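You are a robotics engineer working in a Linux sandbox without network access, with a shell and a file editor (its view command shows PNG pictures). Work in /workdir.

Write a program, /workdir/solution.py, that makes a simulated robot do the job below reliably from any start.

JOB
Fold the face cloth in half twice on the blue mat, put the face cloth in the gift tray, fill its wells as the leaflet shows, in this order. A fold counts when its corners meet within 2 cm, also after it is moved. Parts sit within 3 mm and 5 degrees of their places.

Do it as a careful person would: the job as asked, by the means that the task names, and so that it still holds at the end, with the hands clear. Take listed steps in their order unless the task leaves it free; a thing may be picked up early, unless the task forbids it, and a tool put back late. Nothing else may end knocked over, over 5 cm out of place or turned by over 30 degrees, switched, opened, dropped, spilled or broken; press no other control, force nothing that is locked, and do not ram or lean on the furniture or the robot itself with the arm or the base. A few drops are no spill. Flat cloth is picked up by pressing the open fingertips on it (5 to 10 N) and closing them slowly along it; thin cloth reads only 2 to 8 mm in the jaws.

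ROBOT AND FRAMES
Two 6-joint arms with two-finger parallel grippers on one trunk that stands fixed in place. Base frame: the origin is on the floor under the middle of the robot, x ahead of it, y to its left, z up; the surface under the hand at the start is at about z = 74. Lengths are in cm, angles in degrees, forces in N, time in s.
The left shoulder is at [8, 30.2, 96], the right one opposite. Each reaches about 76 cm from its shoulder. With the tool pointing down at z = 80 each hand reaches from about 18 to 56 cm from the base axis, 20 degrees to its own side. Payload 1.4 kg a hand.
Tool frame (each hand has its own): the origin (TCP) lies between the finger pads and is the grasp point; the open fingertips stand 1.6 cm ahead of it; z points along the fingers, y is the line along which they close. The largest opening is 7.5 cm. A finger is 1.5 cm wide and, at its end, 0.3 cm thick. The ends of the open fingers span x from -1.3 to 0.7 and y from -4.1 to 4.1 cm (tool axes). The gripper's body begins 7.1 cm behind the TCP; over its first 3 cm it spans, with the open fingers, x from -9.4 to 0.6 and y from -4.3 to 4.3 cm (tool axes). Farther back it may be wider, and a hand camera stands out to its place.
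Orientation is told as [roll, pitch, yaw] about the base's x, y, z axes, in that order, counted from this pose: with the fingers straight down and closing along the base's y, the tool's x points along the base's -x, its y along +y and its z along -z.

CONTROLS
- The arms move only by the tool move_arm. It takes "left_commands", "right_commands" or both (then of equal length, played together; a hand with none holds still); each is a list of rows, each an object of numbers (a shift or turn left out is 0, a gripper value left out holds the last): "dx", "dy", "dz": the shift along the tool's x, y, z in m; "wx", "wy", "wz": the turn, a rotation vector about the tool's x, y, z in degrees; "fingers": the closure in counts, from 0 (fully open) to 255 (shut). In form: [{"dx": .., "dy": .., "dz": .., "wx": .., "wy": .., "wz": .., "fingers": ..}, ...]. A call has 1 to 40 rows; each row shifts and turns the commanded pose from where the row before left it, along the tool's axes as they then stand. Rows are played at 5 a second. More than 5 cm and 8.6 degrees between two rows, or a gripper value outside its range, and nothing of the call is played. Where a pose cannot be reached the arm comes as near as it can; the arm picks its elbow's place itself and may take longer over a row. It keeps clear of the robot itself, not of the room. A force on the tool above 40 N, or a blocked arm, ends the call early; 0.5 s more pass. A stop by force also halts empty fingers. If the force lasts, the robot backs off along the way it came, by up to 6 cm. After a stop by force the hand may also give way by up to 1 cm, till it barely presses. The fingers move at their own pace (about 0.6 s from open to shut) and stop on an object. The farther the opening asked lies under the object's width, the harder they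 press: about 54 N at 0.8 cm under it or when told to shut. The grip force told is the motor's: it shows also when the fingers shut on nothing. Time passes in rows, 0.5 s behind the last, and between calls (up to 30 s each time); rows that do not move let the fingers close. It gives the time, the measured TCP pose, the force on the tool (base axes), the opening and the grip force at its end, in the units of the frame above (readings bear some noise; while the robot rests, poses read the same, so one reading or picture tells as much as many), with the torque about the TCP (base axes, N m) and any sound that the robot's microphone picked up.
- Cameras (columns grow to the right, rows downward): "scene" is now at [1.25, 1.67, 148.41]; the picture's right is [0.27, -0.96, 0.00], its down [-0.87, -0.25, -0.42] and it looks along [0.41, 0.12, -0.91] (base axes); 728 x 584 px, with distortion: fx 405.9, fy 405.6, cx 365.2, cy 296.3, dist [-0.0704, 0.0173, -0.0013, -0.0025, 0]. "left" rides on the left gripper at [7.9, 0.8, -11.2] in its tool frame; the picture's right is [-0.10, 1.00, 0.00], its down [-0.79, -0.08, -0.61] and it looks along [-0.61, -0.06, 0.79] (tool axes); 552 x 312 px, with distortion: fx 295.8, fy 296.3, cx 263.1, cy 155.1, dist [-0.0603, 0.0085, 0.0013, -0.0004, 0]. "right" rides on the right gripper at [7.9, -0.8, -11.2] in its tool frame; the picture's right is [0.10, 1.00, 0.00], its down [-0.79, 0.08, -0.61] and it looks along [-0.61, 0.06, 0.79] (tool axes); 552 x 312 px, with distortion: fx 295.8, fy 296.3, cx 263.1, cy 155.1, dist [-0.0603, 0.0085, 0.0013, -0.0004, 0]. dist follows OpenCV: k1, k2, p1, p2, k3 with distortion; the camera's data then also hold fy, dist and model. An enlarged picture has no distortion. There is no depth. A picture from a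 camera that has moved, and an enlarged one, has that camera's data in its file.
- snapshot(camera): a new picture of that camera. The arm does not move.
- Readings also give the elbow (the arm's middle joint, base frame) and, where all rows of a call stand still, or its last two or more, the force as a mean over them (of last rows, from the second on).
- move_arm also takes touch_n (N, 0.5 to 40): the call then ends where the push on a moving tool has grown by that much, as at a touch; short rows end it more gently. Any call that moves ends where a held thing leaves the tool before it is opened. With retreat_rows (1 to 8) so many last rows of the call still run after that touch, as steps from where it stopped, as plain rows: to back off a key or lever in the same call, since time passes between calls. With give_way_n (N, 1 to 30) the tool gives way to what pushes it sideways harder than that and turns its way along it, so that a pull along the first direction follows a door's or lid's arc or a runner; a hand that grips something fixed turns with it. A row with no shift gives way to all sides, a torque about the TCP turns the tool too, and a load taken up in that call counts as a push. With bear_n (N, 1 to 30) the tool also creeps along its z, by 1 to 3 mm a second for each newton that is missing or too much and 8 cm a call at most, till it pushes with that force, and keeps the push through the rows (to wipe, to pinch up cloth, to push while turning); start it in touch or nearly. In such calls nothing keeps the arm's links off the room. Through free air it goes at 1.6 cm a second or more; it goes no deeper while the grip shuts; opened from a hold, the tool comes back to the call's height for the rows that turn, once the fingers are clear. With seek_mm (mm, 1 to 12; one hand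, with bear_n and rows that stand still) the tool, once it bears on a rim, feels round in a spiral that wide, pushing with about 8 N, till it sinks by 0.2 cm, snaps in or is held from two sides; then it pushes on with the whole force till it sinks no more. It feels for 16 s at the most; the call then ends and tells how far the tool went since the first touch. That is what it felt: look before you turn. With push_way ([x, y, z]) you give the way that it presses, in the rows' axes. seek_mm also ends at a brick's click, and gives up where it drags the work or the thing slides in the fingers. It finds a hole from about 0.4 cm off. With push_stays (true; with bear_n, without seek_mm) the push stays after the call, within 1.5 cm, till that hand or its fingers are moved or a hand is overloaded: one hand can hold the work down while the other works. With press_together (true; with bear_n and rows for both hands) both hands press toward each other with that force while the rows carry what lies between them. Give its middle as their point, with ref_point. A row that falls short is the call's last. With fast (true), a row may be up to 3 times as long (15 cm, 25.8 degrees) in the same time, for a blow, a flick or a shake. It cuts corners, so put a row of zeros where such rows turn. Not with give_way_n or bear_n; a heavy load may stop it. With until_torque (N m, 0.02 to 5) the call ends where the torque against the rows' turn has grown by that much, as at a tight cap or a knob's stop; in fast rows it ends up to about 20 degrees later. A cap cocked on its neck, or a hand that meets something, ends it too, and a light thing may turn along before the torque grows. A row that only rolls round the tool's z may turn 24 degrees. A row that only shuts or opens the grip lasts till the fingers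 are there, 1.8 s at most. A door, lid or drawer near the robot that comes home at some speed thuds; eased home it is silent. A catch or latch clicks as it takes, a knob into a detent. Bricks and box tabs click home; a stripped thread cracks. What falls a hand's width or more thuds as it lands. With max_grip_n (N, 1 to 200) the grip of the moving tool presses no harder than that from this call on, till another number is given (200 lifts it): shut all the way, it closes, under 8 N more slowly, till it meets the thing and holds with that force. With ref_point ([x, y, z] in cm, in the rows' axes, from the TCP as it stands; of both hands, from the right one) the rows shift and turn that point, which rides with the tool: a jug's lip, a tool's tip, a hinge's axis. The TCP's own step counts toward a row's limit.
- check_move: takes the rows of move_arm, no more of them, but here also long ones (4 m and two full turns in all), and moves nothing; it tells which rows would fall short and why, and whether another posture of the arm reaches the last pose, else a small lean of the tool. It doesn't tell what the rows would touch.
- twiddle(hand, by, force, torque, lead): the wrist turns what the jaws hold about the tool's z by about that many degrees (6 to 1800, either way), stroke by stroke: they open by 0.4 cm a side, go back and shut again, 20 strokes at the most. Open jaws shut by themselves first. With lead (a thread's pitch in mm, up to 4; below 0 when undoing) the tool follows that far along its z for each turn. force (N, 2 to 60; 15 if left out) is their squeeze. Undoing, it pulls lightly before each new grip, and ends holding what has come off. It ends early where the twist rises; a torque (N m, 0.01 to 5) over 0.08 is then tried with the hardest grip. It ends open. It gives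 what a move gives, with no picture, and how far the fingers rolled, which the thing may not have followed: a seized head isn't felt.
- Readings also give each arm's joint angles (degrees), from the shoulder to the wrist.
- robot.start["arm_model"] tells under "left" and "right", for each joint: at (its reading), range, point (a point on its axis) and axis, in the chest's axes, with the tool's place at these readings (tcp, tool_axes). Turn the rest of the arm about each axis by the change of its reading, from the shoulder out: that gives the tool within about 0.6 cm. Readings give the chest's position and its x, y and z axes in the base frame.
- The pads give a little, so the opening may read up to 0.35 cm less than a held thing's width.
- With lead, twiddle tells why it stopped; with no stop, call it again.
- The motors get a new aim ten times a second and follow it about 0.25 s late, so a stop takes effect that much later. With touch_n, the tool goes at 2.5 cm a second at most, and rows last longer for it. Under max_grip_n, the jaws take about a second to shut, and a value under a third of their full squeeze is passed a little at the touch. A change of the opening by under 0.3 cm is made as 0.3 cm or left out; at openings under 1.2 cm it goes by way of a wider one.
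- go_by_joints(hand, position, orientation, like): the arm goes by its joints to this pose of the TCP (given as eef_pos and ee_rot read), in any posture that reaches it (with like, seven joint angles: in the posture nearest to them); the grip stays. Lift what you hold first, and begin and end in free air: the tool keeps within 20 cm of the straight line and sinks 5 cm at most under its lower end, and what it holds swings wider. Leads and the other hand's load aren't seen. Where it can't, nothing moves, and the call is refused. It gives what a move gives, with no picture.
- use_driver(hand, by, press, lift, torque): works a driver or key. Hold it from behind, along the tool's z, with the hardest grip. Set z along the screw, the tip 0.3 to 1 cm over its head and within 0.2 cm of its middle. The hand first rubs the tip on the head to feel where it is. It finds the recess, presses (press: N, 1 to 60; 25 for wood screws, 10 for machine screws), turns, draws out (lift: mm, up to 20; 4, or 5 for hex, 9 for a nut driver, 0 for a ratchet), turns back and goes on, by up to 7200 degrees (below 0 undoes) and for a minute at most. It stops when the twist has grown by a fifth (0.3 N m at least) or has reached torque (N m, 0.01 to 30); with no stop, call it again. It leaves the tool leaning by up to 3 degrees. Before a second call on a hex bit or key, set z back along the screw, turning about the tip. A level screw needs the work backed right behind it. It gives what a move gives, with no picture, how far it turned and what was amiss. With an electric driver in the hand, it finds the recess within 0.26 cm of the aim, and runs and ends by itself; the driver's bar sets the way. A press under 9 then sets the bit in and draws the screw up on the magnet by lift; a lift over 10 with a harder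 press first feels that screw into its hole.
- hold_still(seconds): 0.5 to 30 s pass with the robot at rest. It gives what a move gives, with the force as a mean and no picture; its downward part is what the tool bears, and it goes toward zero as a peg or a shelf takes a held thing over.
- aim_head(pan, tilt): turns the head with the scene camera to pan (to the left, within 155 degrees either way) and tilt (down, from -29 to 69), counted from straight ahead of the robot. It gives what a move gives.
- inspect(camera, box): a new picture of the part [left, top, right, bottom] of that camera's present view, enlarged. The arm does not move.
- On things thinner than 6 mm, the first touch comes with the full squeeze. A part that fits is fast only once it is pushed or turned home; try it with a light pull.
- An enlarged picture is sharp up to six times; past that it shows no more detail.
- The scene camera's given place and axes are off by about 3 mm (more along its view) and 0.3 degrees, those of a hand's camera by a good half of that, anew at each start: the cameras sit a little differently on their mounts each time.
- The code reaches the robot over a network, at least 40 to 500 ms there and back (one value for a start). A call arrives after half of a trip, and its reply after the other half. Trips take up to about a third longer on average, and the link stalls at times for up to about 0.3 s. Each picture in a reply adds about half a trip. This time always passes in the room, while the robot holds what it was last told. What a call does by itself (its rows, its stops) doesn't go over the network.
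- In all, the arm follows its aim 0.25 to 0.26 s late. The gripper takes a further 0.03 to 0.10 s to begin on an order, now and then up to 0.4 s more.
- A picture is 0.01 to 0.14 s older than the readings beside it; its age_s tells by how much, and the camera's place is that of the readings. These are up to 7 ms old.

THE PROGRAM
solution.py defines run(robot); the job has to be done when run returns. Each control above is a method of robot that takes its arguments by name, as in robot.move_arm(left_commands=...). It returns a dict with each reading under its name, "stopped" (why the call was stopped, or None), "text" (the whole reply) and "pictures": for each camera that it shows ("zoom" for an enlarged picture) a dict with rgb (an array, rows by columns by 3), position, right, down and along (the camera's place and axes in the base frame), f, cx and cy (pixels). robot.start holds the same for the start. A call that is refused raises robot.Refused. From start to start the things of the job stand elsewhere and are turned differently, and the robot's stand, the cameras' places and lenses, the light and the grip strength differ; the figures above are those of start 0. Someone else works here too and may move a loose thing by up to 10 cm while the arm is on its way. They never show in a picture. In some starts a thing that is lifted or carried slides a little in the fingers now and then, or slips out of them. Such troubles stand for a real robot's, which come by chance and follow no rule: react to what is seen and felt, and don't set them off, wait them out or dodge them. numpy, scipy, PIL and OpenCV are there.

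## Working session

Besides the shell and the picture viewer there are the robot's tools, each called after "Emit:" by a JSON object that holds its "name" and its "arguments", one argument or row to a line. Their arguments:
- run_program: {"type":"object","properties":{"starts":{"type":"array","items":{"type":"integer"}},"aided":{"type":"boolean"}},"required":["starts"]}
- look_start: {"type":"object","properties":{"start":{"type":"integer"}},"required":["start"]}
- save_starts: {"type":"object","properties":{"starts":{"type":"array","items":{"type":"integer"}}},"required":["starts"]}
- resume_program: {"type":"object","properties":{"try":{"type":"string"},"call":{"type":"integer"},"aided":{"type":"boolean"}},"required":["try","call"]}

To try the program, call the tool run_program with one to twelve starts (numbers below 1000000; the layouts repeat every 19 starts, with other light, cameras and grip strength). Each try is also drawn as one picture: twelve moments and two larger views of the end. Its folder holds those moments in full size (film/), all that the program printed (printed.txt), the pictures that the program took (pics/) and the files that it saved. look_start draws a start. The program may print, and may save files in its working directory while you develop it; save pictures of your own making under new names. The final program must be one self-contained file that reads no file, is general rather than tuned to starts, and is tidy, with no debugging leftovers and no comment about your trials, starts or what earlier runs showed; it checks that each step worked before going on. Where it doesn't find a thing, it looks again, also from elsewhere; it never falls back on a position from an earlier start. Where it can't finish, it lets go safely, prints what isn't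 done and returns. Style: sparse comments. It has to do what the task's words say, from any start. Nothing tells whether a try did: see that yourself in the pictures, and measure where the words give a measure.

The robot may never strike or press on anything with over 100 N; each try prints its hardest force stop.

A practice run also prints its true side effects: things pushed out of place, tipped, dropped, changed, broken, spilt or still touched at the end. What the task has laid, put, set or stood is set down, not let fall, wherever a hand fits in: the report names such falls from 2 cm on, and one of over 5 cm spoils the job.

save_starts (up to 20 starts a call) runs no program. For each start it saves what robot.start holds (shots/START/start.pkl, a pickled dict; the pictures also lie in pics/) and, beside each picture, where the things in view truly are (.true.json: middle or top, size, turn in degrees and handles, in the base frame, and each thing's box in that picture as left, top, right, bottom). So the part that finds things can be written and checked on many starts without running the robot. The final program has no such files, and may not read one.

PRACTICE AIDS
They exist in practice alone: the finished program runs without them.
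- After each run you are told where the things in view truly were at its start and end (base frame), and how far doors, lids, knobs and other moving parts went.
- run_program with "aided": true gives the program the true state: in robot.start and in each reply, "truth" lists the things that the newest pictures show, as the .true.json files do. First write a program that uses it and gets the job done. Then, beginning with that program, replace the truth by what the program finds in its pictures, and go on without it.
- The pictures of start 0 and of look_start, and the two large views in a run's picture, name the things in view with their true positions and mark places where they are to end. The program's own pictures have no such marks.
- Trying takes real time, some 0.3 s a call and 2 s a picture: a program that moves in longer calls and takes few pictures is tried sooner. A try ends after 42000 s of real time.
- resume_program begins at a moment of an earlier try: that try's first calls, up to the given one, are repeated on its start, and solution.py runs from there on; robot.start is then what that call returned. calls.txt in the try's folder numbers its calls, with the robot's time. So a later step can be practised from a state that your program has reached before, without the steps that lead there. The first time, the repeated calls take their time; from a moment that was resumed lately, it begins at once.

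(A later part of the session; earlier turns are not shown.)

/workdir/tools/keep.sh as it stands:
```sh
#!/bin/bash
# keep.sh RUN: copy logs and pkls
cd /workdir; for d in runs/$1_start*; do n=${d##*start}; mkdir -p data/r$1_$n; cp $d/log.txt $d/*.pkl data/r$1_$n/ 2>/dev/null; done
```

```bash
cd /workdir; tools/keep.sh 047; python3 tools/t76.py 047 | cut -c1-170; python3 tools/t132.py 047
```

```text
047_449  1 one [-0.1  1.1  0.2  2. ] mat [-0.3  1.2  0.1  0.8  0.5 -1.3] 2.6 d [-0.3 -0.4 -0.7 -0.6 -1.   0. ] 2.0  left 0 0 held 1.29 50
047_450  1 one [ 0.4  0.9 -0.9  1.9] mat [ 0.2  0.9 -0.8  0.1 -0.2 -0.7] 1.6 d [ 0.2 -0.   0.3  0.2  0.5  0.8] 1.1  right 0 0 held 1.23 43
047_451  1 one [ 0.5  1.2 -0.1  1.5] mat [0.1 1.2 0.2 1.5 0.1 0.1] 1.5 d [-2.5 -1.  -2.2 -0.5 -2.2 -0.2] 2.4  right 0 0 held 1.36 45
047_452  1 one [ 0.5  1.5 -0.3  1.8] mat [ 0.3  1.2 -0.3  1.5 -0.   0.1] 1.5 d [ 0.1  0.1 -0.2 -0.1 -0.5 -0.2] 1.6  left 0 0 held 1.35 43
047_453  1 one [ 0.1  0.9 -0.2  1.2] mat [-0.4  0.9  0.2  1.1  0.2  0. ] 1.1 d [-0.2 -0.1 -0.5 -0.2 -0.8 -0.2] 1.1  left 0 -15 held 1.43 49
047_454  1 one [0.3 1.1 0.3 1.5] mat [-0.3  1.1  0.2  0.9 -0.1 -0.4] 1.5 d [ 1.   0.2  0.8  0.1  0.6 -0. ] 1.7  left 2 0 held 1.37 122
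047_455  1 one [-0.   0.4  0.2  1.5] mat [-0.6  0.3  0.2  0.1  0.4 -0.5] 1.3 d [-1.3 -0.9 -1.9 -1.2 -2.6 -1.4] 2.9  left 0 0 held 1.17 302
047_459  1 one [0.8 1.1 0.1 1.7] mat [ 0.4  1.2  0.2  0.4  0.3 -0.2] 1.4 d [0.2 0.5 0.2 0.4 0.1 0.4] 1.8  right 0 0 held 1.36 30
047_460  1 one [ 0.7  0.9 -0.6  1.8] mat [ 0.4  0.9 -0.7  0.3 -0.2 -0.1] 1.3 d [ 0.3  0.3  0.   0.4 -0.5  0.3] 1.8  right 0 0 held 1.37 53
047_462  1 one [ 0.3  1.2 -0.3  1.2] mat [ 0.   1.2 -0.4  1.1  0.   0.1] 1.2 d [ 0.3  0.1  0.2  0.1 -0.  -0.1] 1.3  right 0 0 held 1.26 34
047_463  1 one [ 0.4  0.9 -0.1  1. ] mat [ 0.   0.9 -0.3  1.2 -0.2 -0.2] 1.4 d [ 0.4  0.1  0.3 -0.1 -0.2 -0.1] 1.5  right 0 0 held 1.32 46
047_467  1 one [0.3 1.  0.4 1.3] mat [-0.2  0.8 -0.   0.2 -0.2 -0.5] 1.3 d [0.9 5.7 0.9 6.  1.  6.4] 6.5  right 0 0 held 1.23 132
one [ 0.35  1.02 -0.1   1.53] [0.26 0.25 0.36 0.3 ]
mat [-0.03  0.99 -0.12  0.77  0.05 -0.29] [0.33 0.25 0.36 0.51 0.25 0.38]
d [-0.08  0.36 -0.24  0.36 -0.47  0.47] [0.94 1.66 0.94 1.74 1.04 1.84]
now [0.42 0.33 1.75]
static lead, moving lead, aside, end shift, end run [-0.31 -0.04 -0.04 -0.02  0.06] [0.39 0.33 1.66]
047_449 l z 76.7 Fz10  o1.32 dh [-0.2  0.1] c1 [-4.8  0.6  0.3] closed [-0.2 -1.6  0.7] [-0.1 -0.8  1.1] [-0.1  0.1  1.0] hang z [-2.0 -0.5  0.4  0.9]
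047_450 r z 77.1 Fz10  o1.26 dh [-0.2 -0.1] c1 [-5.2  0.1  0.3] closed [-0.0  0.3  1.4] [ 0.1  0.2  1.6] [ 0.2  0.2  1.3] hang z 
047_450 r z 77.1 Fz12  o1.29 dh [-0.2  0.1] c1 [-5.2 -0.1  0.4] closed [-0.1  0.4  1.8] [-0.2  0.3  1.8] [-0.0  0.6  1.4] hang z [-3.7 -3.3 -2.4 -1.7]
047_451 r z 76.9 Fz9  o1.40 dh [-0.1  0.1] c1 [-4.8  0.3  0.3] closed [-0.5 -1.1  0.5] [ 0.1  0.8  1.8] [ 0.2  0.2  1.4] hang z [-5.0 -2.8 -2.1 -1.5]
047_452 l z 76.8 Fz12  o1.17 dh [-0.2 -0.1] c1 [-5.3  1.5  0.3] closed [-0.9 -0.8  0.1] [-0.4 -1.2  0.1] [-0.0 -1.0  1.5] hang z 
047_452 l z 76.9 Fz11  o1.35 dh [-0.2 -0.2] c1 [-5.4  0.7  0.3] closed [-0.5 -1.0  1.6] [-0.3 -0.7  1.8] [ 0.3 -0.3  1.7] hang z [-3.2 -0.8  0.0  0.6]
047_453 l z 76.5 Fz11  o1.27 dh [-0.4 -0.3] c1 [-5.3 -0.0  0.3] closed [-0.7 -1.4  0.2] [-0.6 -0.7  0.6] [-0.2 -0.6  1.4] hang z 
047_453 l z 76.6 Fz10  o1.43 dh [-0.6 -0.1] c1 [-5.1 -0.2  0.3] closed [-0.9 -0.6  1.1] [-0.4 -0.3  2.2] [-0.1 -0.4  1.7] hang z [-1.7 -0.4  1.2  1.2]
047_454 l z 76.8 Fz9  o1.29 dh [ 0.4 -0.1] c1 [-5.2  1.0  0.4] closed [ 0.0 -0.1  0.0] [ 0.5 -0.9  0.4] [ 0.5 -1.1  0.7] hang z 
047_454 l z 76.8 Fz11  o1.44 dh [ 0.3 -0.1] c1 [-5.0  1.1  0.4] closed [ 0.1 -1.5 -0.1] [ 0.4 -1.3  0.6] [ 0.5 -0.6  1.3] hang z [-3.2 -0.8  0.7  0.7]
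047_455 l z 76.5 Fz10  o1.30 dh [-0.2 -0.1] c1 [-5.5 -0.3  0.3] closed [-0.7  0.4  0.0] [-0.3 -0.1  0.2] [ 0.3  0.4  1.6] hang z 
047_455 l z 76.5 Fz9  o1.33 dh [-0.1 -0.1] c1 [-5.5  0.1  0.3] closed [-0.5  0.5  0.6] [-0.3  0.4  0.5] [ 0.2  0.3  1.6] hang z [-3.3 -0.7  0.8  1.2]
047_459 r z 76.8 Fz10  o1.43 dh [-0.2  0.1] c1 [-5.5  0.8  0.4] closed [-0.6  0.4 -0.1] [-0.0 -0.2  1.1] [ 0.2  0.2  1.3] hang z [-5.9 -3.2 -2.1 -1.6]
047_460 r z 76.5 Fz11  o1.41 dh [-0.2 -0.1] c1 [-5.1  0.3  0.4] closed [-0.0  0.4  1.6] [ 0.1 -0.3  1.5] [ 0.4  0.0  1.9] hang z [-3.4 -2.9 -1.1 -0.4]
047_462 r z 76.9 Fz9  o1.32 dh [-0.1  0.2] c1 [-5.2  0.1  0.4] closed [-0.2 -1.6 -0.1] [ 0.4 -1.5  0.8] [ 0.1 -0.2  1.2] hang z [-5.1 -3.5 -2.0 -1.8]
047_463 r z 77.1 Fz10  o1.38 dh [-0.2  0.2] c1 [-5.1  0.6  0.3] closed [-0.5 -1.6  0.1] [-0.2 -0.5  1.7] [-0.0  0.3  0.8] hang z [-5.0 -3.3 -2.4 -2.3]
047_467 r z 77.0 Fz9  o1.33 dh [-0.1  0.0] c1 [-5.2  0.3  0.3] closed [-0.5 -0.8  0.0] [ 0.1 -0.1  1.6] [ 0.1 -0.1  0.8] hang z [-6.5 -3.5 -2.3 -2.3]
```

```bash
cd /workdir; for s in 453 455 467; do echo == $s; awk '/PLAN brush/{f=1} f{print}' data/r047_$s/log.txt | grep -v "wood \|try_well" | cut -c1-165 | awk '/feel|AIM|bear_n|PLAN|PRINT|seat|max_grip|pick d/' | head -42; done
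```

```text
== 453
 486/2582 PLAN brush [43.1 37.4 76.3] tilt 9 s1.52 [43.2 37.1 76.3] t9 y-54.0 -> left yaw 305 lean 10 w2.6 fit 0.9 [32.5  9.  75.8]
 503/2606     pick d[-7 -1 -4] r[0 1 0] s1.04 [43.2 37.1 76.3] t9 y-54.0
 507/2614     pick d[0 1 2] r[ 0 -1  0] s0.89 [43.2 37.1 76.3] t9 y-54.0
 511/2626    1r max_grip_n  l[42.1 37.6 77.2] e[ 0  1 -1] Fz2 o2.52 [43.2 37.2 76.3] t9 y-54.0
 517/2645     feel d[ 0 -1 -1] r[0 0 0] s0.84 [32.8  9.2 77.3] t2 y-60.0
 522/2657    6r bear_n  l[32.2  9.6 76.7] e[0 0 0] Fz5 o2.50 [32.9  9.1 75.9] t2 y-60.0
 530/2694 PLAN brush [32.8  9.2 75.7] tilt 0 s1.41 [32.9  9.1 75.7] t0 y-60.0 -> right yaw 120 lean 10 w2.6 fit 1.0 None
 546/2717     pick d[-2  2  2] r[ 0  0 -1] s0.79 [32.9  9.1 75.7] t0 y-60.0
 549/2723     pick d[-2  0  0] r[0 0 0] s0.81 [32.9  9.1 75.7] t0 y-60.0
 555/2732    1r max_grip_n  r[32.6  9.  76.9] e[-1  0 -1] Fz2 o2.52 [32.7  9.  75.8] t0 y-60.0
 561/2750     feel d[ 0  0 -3] r[ 0 -1  0] s0.87 [ 40.  -19.4  80.5] t1 y-86.0 WELL[-1 -3]
 565/2761     feel d[-1  1  1] r[ 0  0 -1] s0.82 [ 40.1 -19.   79. ] t0 y-86.0 WELL[0 1]
 572/2776     AIM brush right lean 10 w 2.6 [ 0. -2.]
 574/2782    8r bear_n  r[ 40.  -19.3  77.5] e[0 0 0] Fz5 o2.52 [ 40.2 -19.2  76.7] t1 y-87.0 WELL[ 1 -1]
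 581/2801     seat brush in 1.17 (1.9) free 1.34 d[  3  -3 -11] t7 [ 40.1 -19.2  76.2] t0 y-87.0 WELL[ 0 -1]
 581/2801     seat brush in 1.00 (2.2) free 1.34 d[  3  -3 -11] t7 [ 40.1 -19.2  76.2] t0 y-87.0 WELL[ 0 -1]
 581/2801 PRINT Trying again, as the brush does not sit in its well.
 581/2844 PLAN brush [ 39.7 -19.   76.6] tilt 10 s0.08 [ 40.1 -19.2  76.2] t0 y-87.0 WELL[ 0 -1] -> right yaw 92 lean -10 w2.6 fit 0.1 [32.5  6.  75.8]
 602/2864     pick d[ 3 -2 -2] r[-6 -4 -2] s0.89 [ 40.1 -19.2  76.2] t0 y-87.0 WELL[ 0 -1]
 605/2870     pick d[ 0  0 -2] r[-1  0  0] s0.90 [ 40.1 -19.2  76.2] t0 y-87.0 WELL[ 0 -1]
 611/2897    1r max_grip_n  r[ 39.8 -19.7  77.7] e[ 0 -4  1] Fz15 o2.52 [ 40.  -19.3  76.4] t6 y-87.0 WELL[-1 -1]
 617/2927     feel d[0 1 2] r[ 0 -3  0] s0.65 [32.9  5.9 77.5] t5 y-75.0
 623/2950    6r bear_n  r[32.8  5.5 77.4] e[0 0 0] Fz6 o2.52 [32.9  5.9 75.8] t0 y-75.0
 632/2990 PLAN brush [32.7  6.  75.7] tilt 0 s1.41 [32.9  5.9 75.7] t0 y-75.0 -> right yaw 106 lean 10 w2.6 fit 1.0 None
 647/3018     pick d[-1  2  3] r[ 2 -4  0] s0.89 [32.9  5.9 75.7] t0 y-75.0
 650/3026     pick d[-2  1 -1] r[0 2 0] s0.87 [32.9  5.9 75.7] t0 y-75.0
 657/3041    1r max_grip_n  r[32.7  5.9 77. ] e[1 1 0] Fz-0 o2.52 [32.8  5.9 75.9] t0 y-74.0
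 661/3060     feel d[ 1  1 -3] r[ 0 -1  0] s0.83 [ 40.  -19.6  80.3] t1 y-87.0 WELL[-1 -4]
 665/3077     feel d[0 0 0] r[0 0 0] s0.84 [ 40.2 -19.3  79.1] t0 y-86.0 WELL[ 1 -1]
 669/3087     AIM brush right lean 10 w 2.6 [ 1. -0.]
 671/3096    8r bear_n  r[ 39.9 -19.2  77.5] e[0 0 0] Fz4 o2.52 [ 40.  -19.1  76.7] t1 y-86.0 WELL[-1  1]
 678/3121     seat brush in 1.11 (1.8) free 1.22 d[ 4 -1 -1] t13 [ 40.  -19.1  76.2] t0 y-86.0 WELL[-1  1]
 678/3121     seat brush in 0.99 (2.4) free 1.22 d[ 4 -1 -1] t13 [ 40.  -19.1  76.2] t0 y-86.0 WELL[-1  1]
 678/3121 PRINT Trying again, as the brush does not sit in its well.
 678/3138 PLAN brush [ 39.7 -19.   77.3] tilt 11 s1.35 [ 40.  -19.1  76.2] t0 y-86.0 WELL[-1  1] -> left yaw 272 lean 20 w2.6 fit 0.2 [32.5  9.  75.8]
 697/3176     pick d[  3 -10  -9] r[10  2 -6] s0.74 [ 40.  -19.1  76.2] t0 y-86.0 WELL[-1  1]
 701/3187     pick d[-2 -3  1] r[-1  0  0] s0.76 [ 40.  -19.1  76.2] t0 y-86.0 WELL[-1  1]
 708/3211    1r max_grip_n  l[ 39.5 -19.7  77.6] e[-1 -1  1] Fz13 o2.50 [ 39.9 -19.2  76.4] t10 y-87.0 WELL[-3  0]
 713/3246     feel d[ 7 -2 -1] r[0 2 1] s0.90 [33.  10.2 77.7] t4 y-90.0
 719/3270    6r bear_n  l[32.7  8.8 76.9] e[0 0 0] Fz8 o2.50 [33.2  9.2 75.8] t1 y-88.0
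 730/3316 PLAN brush [33.   9.3 75.7] tilt 0 s1.40 [33.2  9.3 75.7] t0 y-89.0 -> right yaw 91 lean 30 w2.6 fit 0.9 None
 743/3344     pick d[0 2 4] r[ 0 -1  0] s1.30 [33.2  9.3 75.7] t0 y-89.0
== 455
 470/2463 PLAN brush [36.5 49.  76.6] tilt 0 s1.56 [36.6 49.2 76.6] t0 y7.0 -> left yaw 7 lean 40 w2.6 fit 0.7 None
 482/2485     pick d[ 0  0 -4] r[-2  4  1] s0.83 [36.6 49.2 76.6] t0 y7.0
 484/2493     pick d[-2 -2  2] r[2 1 0] s0.71 [36.6 49.2 76.6] t0 y7.0
 488/2504    1r max_grip_n  l[35.4 48.7 77.2] e[ 0  0 -1] Fz1 o2.52 [36.6 49.1 76.7] t0 y7.0
 496/2538     feel d[ 5 -1 16] r[0 5 0] s0.81 [ 42.1 -17.1  78.9] t10 y-102.0
 496/2538 PRINT Trying again, as the tray is not where it was.
 514/2602     feel d[ 0  1 -8] r[ 0 -1  0] s0.95 [34.7  8.8 77.5] t5 y29.0
 519/2616    6r bear_n  l[34.5  8.5 77.8] e[0 0 0] Fz2 o2.47 [35.5  9.2 75.8] t1 y30.0
 527/2648 PLAN brush [35.6  8.9 75.7] tilt 0 s1.58 [35.5  9.2 75.7] t0 y30.0 -> right yaw 30 lean 10 w2.6 fit 1.0 None
 538/2668     pick d[3 1 4] r[ 1 -1  0] s0.94 [35.5  9.2 75.7] t0 y30.0
 541/2675     pick d[-1  1  1] r[-1 -1  0] s0.94 [35.5  9.2 75.7] t0 y30.0
 544/2683    1r max_grip_n  r[35.5  9.1 77.3] e[1 2 0] Fz2 o2.50 [35.5  9.3 75.8] t0 y30.0
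 552/2712     feel d[0 0 0] r[ 0 -1  0] s0.66 [ 35.2 -34.   80.8] t0 y67.0 WELL[ 1 -2]
 555/2727     feel d[0 0 1] r[0 0 0] s0.69 [ 35.  -33.7  78.7] t0 y68.0 WELL[-2  0]
 558/2735     AIM brush right lean 10 w 2.6 [-1.  1.]
 560/2741    8r bear_n  r[ 35.1 -34.4  78.2] e[0 0 0] Fz0 o2.50 [ 35.  -33.8  77.1] t1 y68.0 WELL[-2 -1]
 564/2750     AIM brush right lean 10 w 2.6 [-2.  0.]
 566/2756    8r bear_n  r[ 34.9 -34.6  78.3] e[0 0 0] Fz6 o2.50 [ 35.  -33.9  77.3] t2 y67.0 WELL[-1 -2]
 569/2764     AIM brush right lean 10 w 2.6 [1. 1.]
 571/2771    8r bear_n  r[ 35.1 -34.1  77.9] e[0 0 0] Fz1 o2.50 [ 35.1 -33.6  76.9] t2 y67.0 WELL[-1  1]
 573/2776     AIM brush right lean 10 w 2.6 [0. 3.]
 575/2782    8r bear_n  r[ 35.  -34.3  77.9] e[0 0 0] Fz0 o2.50 [ 35.1 -33.7  76.8] t2 y67.0 WELL[-1  0]
 581/2797     seat brush in 1.02 (1.0) free 0.96 d[  2  -5 -10] t7 [ 35.  -33.7  76.2] t0 y67.0 WELL[-2  0]
 581/2797     seat brush in 0.99 (3.4) free 0.96 d[  2  -5 -10] t7 [ 35.  -33.7  76.2] t0 y67.0 WELL[-2  0]
 581/2797 PRINT Trying again, as the brush does not sit in its well.
 581/2841 PRINT Trying again, as the brush is out of reach.
 581/2892 PRINT Trying again, as the brush is out of reach.
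 581/3015 PRINT Trying again, as the brush is out of reach.
 581/3133 PRINT Trying again, as the brush is out of reach.
 581/3249 PLAN brush [19.5 40.6 76.9] tilt 155 s0.74 [ 35.  -33.7  76.2] t0 y67.0 WELL[-2  0] -> left yaw 1 lean -40 w2.6 fit 0.6 [35.5  9.  77.6]
 706/3284     pick d[59 -3 21] r[4 5 6] s0.83 [ 35.  -33.7  76.2] t0 y67.0 WELL[-2  0]
 706/3284 PRINT Trying again, as the brush is not where it was.
 712/3452 PLAN brush [24.3 40.4 77.3] tilt 152 s0.72 [ 35.  -33.7  76.2] t0 y67.0 WELL[-2  0] -> left yaw 3 lean -10 w2.6 fit 0.8 [38.5  9.  75.8]
 757/3488     pick d[-5 -4 26] r[ 5 -2  3] s0.66 [ 35.  -33.7  76.2] t0 y67.0 WELL[-2  0]
 758/3493     pick d[-5  2  0] r[ 1 -2  1] s0.75 [ 35.  -33.7  76.2] t0 y67.0 WELL[-2  0]
 764/3507    1r max_grip_n  l[23.5 39.8 81. ] e[ 0  1 -1] Fz1 o0.00 [ 35.  -33.7  76.2] t0 y67.0 WELL[-2  0]
 764/3507 PRINT Trying again, as the fingers did not close on the brush.
 771/3659 PRINT Trying again, as the brush is out of reach.
 771/3785 PRINT Trying again, as the brush is out of reach.
 771/3906 PRINT Trying again, as the brush is out of reach.
 771/4019 PRINT Trying again, as the brush is out of reach.
 771/4130 PLAN brush [40.4 40.5 77.4] tilt 153 s0.74 [ 35.  -33.7  76.2] t0 y67.0 WELL[-2  0] -> left yaw 4 lean 40 w2.6 fit 0.8 [32.5  9.  77.6]
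== 467
 479/2303 PLAN brush [45.1 32.9 75.7] tilt 0 s1.55 [44.8 32.7 75.7] t0 y145.0 -> left yaw 324 lean 40 w2.6 fit 0.8 None
 495/2332     pick d[-6 -3 -3] r[-1  0  1] s0.68 [44.8 32.7 75.7] t0 y145.0
 498/2341     pick d[-1  1  2] r[0 2 1] s0.50 [44.8 32.7 75.7] t0 y145.0
 498/2341 PRINT Trying again, as the brush is not where it was.
 509/2391 PLAN brush [45.1 32.9 75.7] tilt 0 s1.56 [44.8 32.7 75.7] t0 y145.0 -> left yaw 324 lean 40 w2.6 fit 0.8 None
 525/2424     pick d[-7 -2 -2] r[-1  0  0] s0.69 [44.8 32.7 75.7] t0 y145.0
 527/2430     pick d[ 0 -1  1] r[0 3 1] s0.53 [44.8 32.7 75.7] t0 y145.0
 527/2431 PRINT Trying again, as the brush is not where it was.
 537/2482 PLAN brush [45.1 32.9 75.7] tilt 0 s1.55 [44.8 32.7 75.7] t0 y145.0 -> left yaw 324 lean 40 w2.6 fit 0.8 None
 554/2506     pick d[-8 -1 -2] r[-1  0  0] s0.72 [44.8 32.7 75.7] t0 y145.0
 557/2514     pick d[ 0 -2  0] r[1 2 0] s0.52 [44.8 32.7 75.7] t0 y145.0
 557/2514 PRINT Trying again, as the brush is not where it was.
 567/2588 PLAN brush [45.1 32.9 75.7] tilt 0 s1.55 [44.8 32.7 75.7] t0 y145.0 -> left yaw 324 lean 40 w2.6 fit 0.8 None
 592/2613     pick d[-6 -4 -2] r[-1 -1  0] s0.69 [44.8 32.7 75.7] t0 y145.0
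 595/2620     pick d[0 0 1] r[1 2 0] s0.51 [44.8 32.7 75.7] t0 y145.0
 595/2620 PRINT Trying again, as the brush is not where it was.
 605/2702 PLAN brush [ 38.1 -11.9  78.1] tilt 89 s0.96 [44.8 32.7 75.7] t0 y145.0 -> left yaw 267 lean 35 w3.5 fit 0.5 [41.5  9.  77.6]
 640/2737     pick d[-21 -18  -8] r[ 9  2 -6] s0.86 [44.8 32.7 75.7] t0 y145.0
 643/2743     pick d[-8 -5 -9] r[-4 -3  2] s0.92 [44.8 32.7 75.7] t0 y145.0
 643/2743 PRINT Trying again, as the brush is not where it was.
 656/2880 PLAN brush [45.1 32.9 75.7] tilt 0 s1.56 [44.8 32.7 75.7] t0 y145.0 -> left yaw 324 lean 40 w2.6 fit 0.8 None
 703/2913     pick d[-7 -2 -2] r[-1  0  1] s0.70 [44.8 32.7 75.7] t0 y145.0
 706/2922     pick d[ 1 -2  1] r[1 1 0] s0.51 [44.8 32.7 75.7] t0 y145.0
 706/2922 PRINT Trying again, as the brush is not where it was.
 716/3086 PLAN brush [45.1 32.9 75.7] tilt 0 s1.56 [44.8 32.7 75.7] t0 y145.0 -> left yaw 324 lean 40 w2.6 fit 0.8 None
 765/3119     pick d[-7 -2 -2] r[0 0 0] s0.74 [44.8 32.7 75.7] t0 y145.0
 768/3128     pick d[ 0 -1  2] r[0 1 0] s0.49 [44.8 32.7 75.7] t0 y145.0
 768/3128 PRINT Trying again, as the brush is not where it was.
 779/3312 PLAN brush [ 37.7 -21.3  78.2] tilt 86 s0.91 [44.8 32.7 75.7] t0 y145.0 -> right yaw 88 lean 35 w3.5 fit 0.4 [41.5  6.  77.6]
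 831/3353     pick d[-21 -40 -13] r[-6 -2  4] s0.97 [44.8 32.7 75.7] t0 y145.0
 831/3353 PRINT Trying again, as the brush is not where it was.
 838/3487 PRINT Trying again, as the brush is out of reach.
 838/3612 PRINT Trying again, as the brush is not to be seen.
 838/3741 PRINT Trying again, as the brush is not to be seen.
 838/3870 PRINT Trying again, as the brush is out of reach.
 838/3988 PLAN brush [21.9 -8.8 79. ] tilt 180 s0.87 [44.8 32.7 75.7] t0 y145.0 -> right yaw -4 lean -40 w2.6 fit 0.7 [32.5  9.  77.6]
1008/4014     pick d[ 20 -11  19] r[-3 -7 -4] s1.01 [44.8 32.7 75.7] t0 y145.0
1008/4014 PRINT Trying again, as the brush is not where it was.
1015/4121 PRINT Stopped, as the brush is not to be seen. Not done: brush into its well, soap into its well.
```

```bash
cd /workdir && wc -l src/*.py && cat src/k_pack.py
```

```text
   136 src/a_geom.py
    86 src/b_kin.py
   187 src/c_motion.py
   223 src/d_wood.py
    50 src/e_colour.py
   304 src/f_goods.py
   160 src/g_clothsee.py
    77 src/h_room.py
   259 src/i_worker.py
   498 src/j_cloth.py
   352 src/k_pack.py
    17 src/z_run.py
  2349 total


PAD = np.array([-0.3, 0.0, 0.9])
YAWS = np.arange(0.0, 360.0, 15.0)


class Grip:
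    """The fingers on a good that lies level with these axes; p and R are the good's pose in the tool's axes."""

    def __init__(self, good, axes, yaw, lean):
        self.good, self.yaw, self.lean = good, yaw, lean
        self.R = grip_axes(yaw, lean).T @ axes
        self.p = PAD - self.R[:, 2] * good.handle * (1 if turns_left(axes) < 2 else -1)
        self.width = good.extent(self.R[1])
        self.opening = min(self.width + 1.8, 7.5)
        self.cost = abs(lean - 10) / 100 + self.width / 20

    @property
    def points(self):
        return self.good.corners @ self.R.T + self.p

    def tool(self, p, R):
        """The tool's pose when the good has this one."""
        R = R @ self.R.T
        return p - R @ self.p, R

    def leans(self):
        """The leans at which the good can be set down, each with its axes there at no yaw."""
        leans = [lean for lean in self.lean + np.array([0, -90, 90]) if abs(lean) < 65]
        return [(lean, self.good.levelled(grip_axes(0, lean) @ self.R)) for lean in leans]


def grips_on(good, axes):
    upright = abs(axes[2, 2]) > 0.9
    yaws = YAWS if good.round and upright else heading(axes[:, 0 if upright else 2]) + 90 * np.arange(4)
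    leans = range(-45, 51, 5) if turns_left(axes) == 1 else range(-40, 41, 10)
    grips = [Grip(good, axes, yaw, lean) for yaw in yaws for lean in leans]
    return [grip for grip in grips if grip.width < 6.8 and (good.name != 'brush' or abs(grip.R[1, 2]) < 0.5 or not upright)]


class Planner:
    """Chooses a good's next move: into its well, or to a spot on the mat from which it gets nearer to that."""
    ENOUGH = 0.25

    def __init__(self, worker, good, failed=()):
        self.worker, self.room, self.good, self.failed, self.known = worker, worker.room, good, failed, {}
        spots = at(grid(np.arange(max(26, worker.mat_front + 6), 49, 3.0), np.arange(-12, 46, 3.0)), MAT_Z)
        gaps = self.room.gap(spots[:, None], but=[good.name], far=9.0)
        costs = dist(spots[:, :2], (34, 8)) / 40 - gaps / 6
        chosen = np.argsort(costs)[:36]
        chosen = chosen[gaps[chosen] > min(5.5, gaps.max() - 0.5)]
        self.spots, self.costs = spots[chosen], (costs[chosen] - costs.min()) / 2

    def ease(self, hand, p, R, opening, back):
        return np.minimum(*(self.room.ease(hand, q, R, opening, [self.good.name]) for q in (p, p + back))).clip(max=1.0)

    def at_pick(self, hand, grips, found):
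        p, R = map(np.array, zip(*(grip.tool(found.p, found.R) for grip in grips)))
        ease = np.zeros(len(grips))
        for opening in {grip.opening for grip in grips}:
            some = np.array([grip.opening == opening for grip in grips])
            ease[some] = self.ease(hand, p[some] + UP * 0.2, R[some], opening, -Packer.HOVER * R[some, :, 2])
        return ease - abs(R[:, 2, 1]) / 2

    def on_mat(self, hand, grip, lean, axes):
        """For each spot and yaw of the tool, how well the good is set down or picked up there."""
        height = self.good.extent(axes[2]) / 2 - (grip_axes(0, lean) @ grip.p)[2]
        key = hand, lean, round(height, 1)
            p, R = np.repeat(self.spots + UP * height, len(YAWS), 0), np.tile(grip_axes(YAWS, lean), (len(self.spots), 1, 1))
            self.known[key] = self.ease(hand, p + UP * 0.2, R, 7.0, -Packer.HOVER * R[..., 2]).reshape(-1, len(YAWS))

    def at_well(self, hand, grip):
        """How well the good goes into its well in this grip, and its best axes there."""
        seat, axes = seated(self.good, self.worker.tray), grip.leans()[0][1]
        yaws = YAWS if self.good.round else heading(seat.R[:, 0]) - heading(axes[:, 0]) + np.array([0, 180])
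        key = hand, grip.lean, grip.width, self.good.round or round(yaws[0]) % 360
            p, R = grip.tool(seat.p, turn(UP, yaws) @ axes)
            ease = np.minimum(self.ease(hand, p + UP * 0.7, R, grip.width + 0.8, 3.5 * UP) + 0.3, hand.margin(p, R) / 8)
            self.known[key] = ease.clip(max=1.0) + np.minimum(hand.margin(p, R), 40) / 400 - 0.1 - (grip.lean < -20)
        return self.known[key].max(), turn(UP, yaws[self.known[key].argmax()]) @ axes

    def onward(self, axes):
        """For each spot and each turn of the good there, how well its next step forward can be done."""
        key = tuple((axes[:, 2] if self.good.round else axes.ravel()).round().astype(int))
            best = np.full((len(self.spots), len(YAWS)), -1.0)
            for hand, grip in product(self.worker.hands, grips_on(self.good, axes)):
                goals = [self.on_mat(hand, grip, *down).max() for down in grip.leans() if turns_left(down[1]) < turns_left(axes)]
                goal = self.at_well(hand, grip)[0] if turns_left(axes) == 0 else max(goals, default=0)
                if goal > 0:
                    here = np.roll(self.on_mat(hand, grip, grip.lean, axes), -round(grip.yaw / 15), 1)
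                    best = np.maximum(best, np.minimum(here, goal) - grip.cost / 2)
            self.known[key] = best

    def moves(self, hand, grip, pick, direct):
        """Where the good can go in this grip: value, fit, hand, grip, place and axes; no place means its well."""
        turns = turns_left(grip.leans()[0][1])
        if direct and turns == 0:
            ease, axes = self.at_well(hand, grip)
            fit = min(pick, ease)
            yield fit + 0.1 * (pick + ease) + 3 * (fit > 2 * self.ENOUGH) - grip.cost, fit, hand, grip, None, axes
        for lean, axes in grip.leans():
            if turns_left(axes) <= turns:
                fit = np.minimum(pick, self.on_mat(hand, grip, lean, axes))
                value = fit + np.minimum(self.onward(axes), 0.8) - self.costs[:, None] - abs(wrap(YAWS - grip.yaw)) / 900 - grip.cost - 1
                value += (fit > self.ENOUGH) * (turns - turns_left(axes)) * 1.5
                i, j = np.unravel_index(value.argmax(), value.shape)
                yield value[i, j], fit[i, j], hand, grip, self.spots[i] + UP * self.good.extent(axes[2]) / 2, turn(UP, YAWS[j]) @ axes

    def choose(self, moves):
        def worth(move):
            value, _, hand, grip = move[:4]
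            return value - 0.3 * sum(hand is h and grip.width == g.width and abs(grip.lean - g.lean) <= 10 for h, g in self.failed)
        moves = [move for move in moves if move[1] > 0.05]
        if not moves:
            raise Mishap('the %s is out of reach' % self.good.name)
        self.best = max(moves, key=worth)
        return self.best[2:]

    def plan(self, found):
        level = self.good.levelled(found.R)
        grips, flat = grips_on(self.good, level), tilt_of(found.R @ level.T) < 6
        return self.choose(move for hand in self.worker.hands for grip, pick in zip(grips, self.at_pick(hand, grips, found))
                           if pick > 0 for move in self.moves(hand, grip, pick, flat))


class Packer:
    """Takes the goods to their wells."""
    HOVER = 6.0
    ASIDE = {'left': (15, 30, 88.5), 'right': (-25, 30, 88.5)}
    DEPTH = Tray.FOAM - Tray.FLOOR
    # Where a good is tried, in mm ahead and aside; the hand's camera is least sure along its view.
    FEELERS = ((1, 0), (-1.5, 0), (3.5, 0), (1, 2), (1, -2), (-1.5, 2), (-1.5, -2), (3.5, 2), (3.5, -2), (-4, 0), (6, 0), (0, 0), (2, 0))

    def __init__(self, worker):
        self.worker, self.room, self.failed = worker, worker.room, []

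    def fit_from(self, hand, view, found, spread, blurs):
        """The good's pose in a picture of the hand's camera; the spread is told up, across and along the view."""
        w, ray = self.worker, unit(found.p - view.pos)
        sight, across = Sight(view, w.mat, found.p, w.fingers_in(view, hand), faint=0.1), unit(np.cross(ray, hand.R[:, 0]))
        return free_fit(sight, found, np.c_[np.cross(across, ray), across, ray], np.array(spread), blurs + FINE)

    def pick(self, hand, grip, found):
        w = self.worker
        p, R = grip.tool(found.p, found.R)
        w.jaws([hand], grip.opening)
        w.travel(hand, p - R[:, 2] * self.HOVER, R)
        seen = found
        for back, spread, blurs in ((3.5, 0.65, COARSE), (1.8, 0.25, ())):
            view, before = w.snap(hand), seen
            seen = self.fit_from(hand, view, before, [spread] * 3 + [1.5] * 3, blurs)
            self.note('pick', hand, view, seen, before)
            if seen.score < 0.55 or dist(seen.p, before.p) > 4.5 * spread:
                raise Mishap('the %s is not where it was' % found.good.name)
            p = grip.tool(seen.p, found.R)[0]
            w.go(hand, p - R[:, 2] * back, R, step=2)
            w.settle([hand], 0.15, 1)
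        w.go(hand, p, step=1)
        w.settle([hand], 0.15, 2)
        w.jaws([hand], 0, max_grip_n=30 if found.good.round else 48)
        if abs(hand.opening + 0.1 - grip.width) > 0.5:
            raise Mishap('the fingers did not close on the %s' % found.good.name)
        grip.p = grip.p + hand.R.T @ (p - hand.p) * [1, 0, 1]
        hand.load = grip
        w.lose(found.good, p)

    def note(self, *a):
        pass

    def feel(self, hand, view):
        """Finds how the good sits in the fingers; it may have slid down in them."""
        grip = hand.load
        starts = [Found(grip.good, hand.p + hand.R @ grip.p - UP * slide, hand.R @ grip.R) for slide in (0, 0.9, 1.8)]
        fits = [self.fit_from(hand, view, start, (0.2, 0.08, 0.15, 0.2, 0.4, 0.3), ()) for start in starts]
        seen = max(fits, key=lambda fit: fit.score + 0.12 * (fit is fits[0]))
        self.note('feel', hand, view, seen, starts[0])
        grip.p, grip.R = hand.R.T @ (seen.p - hand.p), hand.R.T @ seen.R
        return seen

    def bear(self, hand, force, rows, **options):
        self.worker.stay(hand, rows, bear_n=force, push_way=(hand.R.T @ -UP).tolist(), **options)

    def release(self, hand, spare):
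        w, width = self.worker, hand.load.width
        w.jaws([hand], min(width + spare, 7.5))
        hand.load = None
        hand.resync()
        w.go(hand, hand.p - unit(hand.R[:, 2] - UP) * self.HOVER, step=2)

    def set_down(self, hand, p, R):
        w, grip = self.worker, hand.load
        w.travel(hand, *grip.tool(p + UP * 1.5, R))
        self.feel(hand, w.snap(hand))
        w.go(hand, *grip.tool(p + UP * 0.4, R), step=1)
        w.settle([hand], 0.2, 1)
        self.bear(hand, 4, 6)
        found = Found(grip.good, at(hand.p + hand.R @ grip.p, p[2]), R)
        self.release(hand, 1.8)
        w.place(found)

    def sight_well(self, hand, R):
        """Brings the good over its well; gives the tool's pose with the good seated, as the hand's camera sees both."""
        w, grip = self.worker, hand.load
        seat, drift = seated(grip.good, w.tray).p, np.zeros(6)
        w.travel(hand, *grip.tool(seat + UP * (self.DEPTH + 2.8), R))
        for prior, height in (((0.6, 0.4), 1.4), ((0.25, 0.15), 0.6)):
            view = w.snap(hand)
            held = self.feel(hand, view)
            hidden = cover(view.shifted(drift), w.others(grip.good) + w.cloth_solid(w.tray), 4)
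            hidden |= w.fingers_in(view, hand) | cover(view, [held.solid()], 2)
            placed = place_camera(view.shifted(drift), w.tray, hidden, prior)
            if placed is None:
                raise Mishap('the tray is not where it was')
            drift = drift + placed[0]
            back = from_rotvec(-drift[:3])
            goal = Found(grip.good, view.pos + back @ (seat - view.pos - drift[3:]), back @ R)
            self.note('well', hand, view, goal, held)
            p, axes = grip.tool(goal.p, goal.R)
            self.lower(hand, p + UP * (self.DEPTH + height), axes)
        return p, axes

    def lower(self, hand, p, R):
        """The joints' friction acts alike only on the way down, so each correction comes from above."""
        hand.resync()
        self.worker.move({hand: [(p + UP * 0.7, R), (p, R)]}, step=0.5)
        if dist(hand.p, p) > 1.5:
            raise Mishap('the well is out of reach')

    def try_well(self, hand, p, R, rim):
        """Lets the good down at this pose of the tool; gives how far above that it comes to rest."""
        for _ in range(4):
            if dist(hand.p[:2], p[:2]) < 0.08 and hand.p[2] > p[2] + rim + 0.2:
                break
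            self.lower(hand, p + UP * (rim + 0.6), R)
        self.bear(hand, 5, 8)
        return hand.p[2] - p[2]

    def insert(self, hand, R):
        """Feels round the well till the good sinks in; the fingertips may then stand on the foam."""
        p, R = self.sight_well(hand, R)
        shortfall = MAT_Z + Tray.FOAM - (finger_points(hand.opening) @ R.T + p)[:, 2].min()
        if shortfall > 0.5:
            raise Mishap('the %s is held too low' % hand.load.good.name)
        sunk, heights = 0.45 + np.clip(shortfall + 0.1, 0, 0.3), [self.DEPTH]
        for shift in at(self.FEELERS, 0) / 10 @ turn(UP, heading(-R[:, 0])).T:
            rim = np.median(heights)
            heights.append(self.try_well(hand, p + shift, R, rim))
            if heights[-1] < max(sunk, rim - 0.85):
                return self.release(hand, 0.8)
        raise Mishap('the %s did not go into its well' % hand.load.good.name)

    def check_seated(self, good):
        """Looks whether the good stands in its well; if not, it counts as loose again."""
        w, seat = self.worker, seated(good, self.worker.tray)
        nearer = [solid for solid in w.others(good) if dist(solid.mean(0), w.view.pos) < dist(seat.p, w.view.pos)]
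        sight = w.sight(w.zoom(w.view, seat.solid(), 12), seat.p, nearer + w.cloth_solid(w.tray), MAT_Z + Tray.FOAM)
        inside, over = (free_fit(sight, one, seat.R, np.array([0.1, 0.1, 0.03, 0.5, 0.5, 1.5]), FINE) for one in (seat, seat.flipped()))
        amiss = free_fit(sight, seat, seat.R, np.array([0.5, 0.5, 0.5, 8, 8, 8]), COARSE + FINE)
        self.note('seat', None, sight.view, inside, amiss)
        self.note('seat', None, sight.view, over, amiss)
        w.packed = [other for other in w.packed if other is not good]
        upside_down = over.score > inside.score - 0.05 and dist(over.p, seat.p) < min(0.3, dist(inside.p, seat.p) - 0.12)
        upside_down = upside_down or sight.reads_upside_down(inside)
        if upside_down or inside.score < max(1.18, amiss.score - 0.2) or dist(inside.p, seat.p) > 0.36:
            w.lose(good, seat.p)
            if upside_down or amiss.score > 0.9:
                w.place(over if upside_down else amiss)
            raise Mishap('the %s does not sit in its well' % good.name)
        w.packed.append(good)
        w.place(seat)

    def onward(self, hand, direct):
        planner = Planner(self.worker, hand.load.good)
        return planner.choose(planner.moves(hand, hand.load, 1.0, direct))[2:]

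    def deliver(self, hand, p, R):
        w, grip = self.worker, hand.load
        if p is not None:
            self.set_down(hand, p, R)
            return w.park(hand)
        self.failed.append((hand, grip))
        self.insert(hand, R)
        w.park(hand)
        w.find_tray()
        self.check_seated(grip.good)

    def step(self, good):
        """Makes the good's next move. One that did not go in is set down for a new grip, unless the tray was moved."""
        w = self.worker
        for hand in w.hands:
            if hand.load:
                return self.deliver(hand, *self.onward(hand, w.tray_moved()))
        w.survey()
        if good.name not in w.found:
            raise Mishap('the %s is not to be seen' % good.name)
        found = w.close_look(w.found[good.name])
        if dist(found.p, seated(good, w.tray).p) < 0.4 and tilt_of(found.R) < 8:
            return w.packed.append(good)
        try:
            hand, grip, p, R = Planner(w, good, self.failed).plan(found)
            self.failed.append((hand, grip))
            self.pick(hand, grip, found)
            self.failed.pop()
        except Mishap:
            w.doubt(found)
            raise
        self.deliver(hand, p, R)

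    def back_off(self):
        """Gets the hands out of the way after a mishap; a good that is still held goes aside, out of the tray's sight line."""
        w = self.worker
        for hand in w.hands:
            hand.resync()
            if hand.load and hand.opening > hand.load.width - 0.6:
                w.go(hand, hand.p + UP * 3)
                w.travel(hand, *hand.kin.pose(np.r_[self.ASIDE[hand.name], hand.kin.polar(hand.p, hand.R)[3:]]))
            elif not w.parked(hand):
                if hand.load:
                    w.lose(hand.load.good, hand.p)
                hand.load = None
                w.jaws([hand], min(7.5, hand.opening + 1.5), may_stop=True)
                w.go(hand, hand.p - unit(hand.R[:, 2] - UP) * self.HOVER, step=2, may_stop=True)
                w.park(hand)

    def pack(self, good):
        self.failed = []
        persist(lambda: self.step(good), self.back_off, lambda: good in self.worker.packed, 14)

    def fill_wells(self):
        """Packs the goods in order, and looks at them all once more at the end."""
        w = self.worker
        for _ in range(3):
            for good in w.goods:
                if good not in w.packed:
                    self.pack(good)
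            for good in w.goods[:-1]:
                with suppress(Mishap):
                    self.check_seated(good)
            if len(w.packed) == len(w.goods):
                return
        raise Mishap('the goods do not stay in their wells')

    def put_away(self):
        """Sets a good that is still held down on the mat."""
        for hand in self.worker.hands:
            if hand.load:
                self.set_down(hand, *self.onward(hand, False))
```

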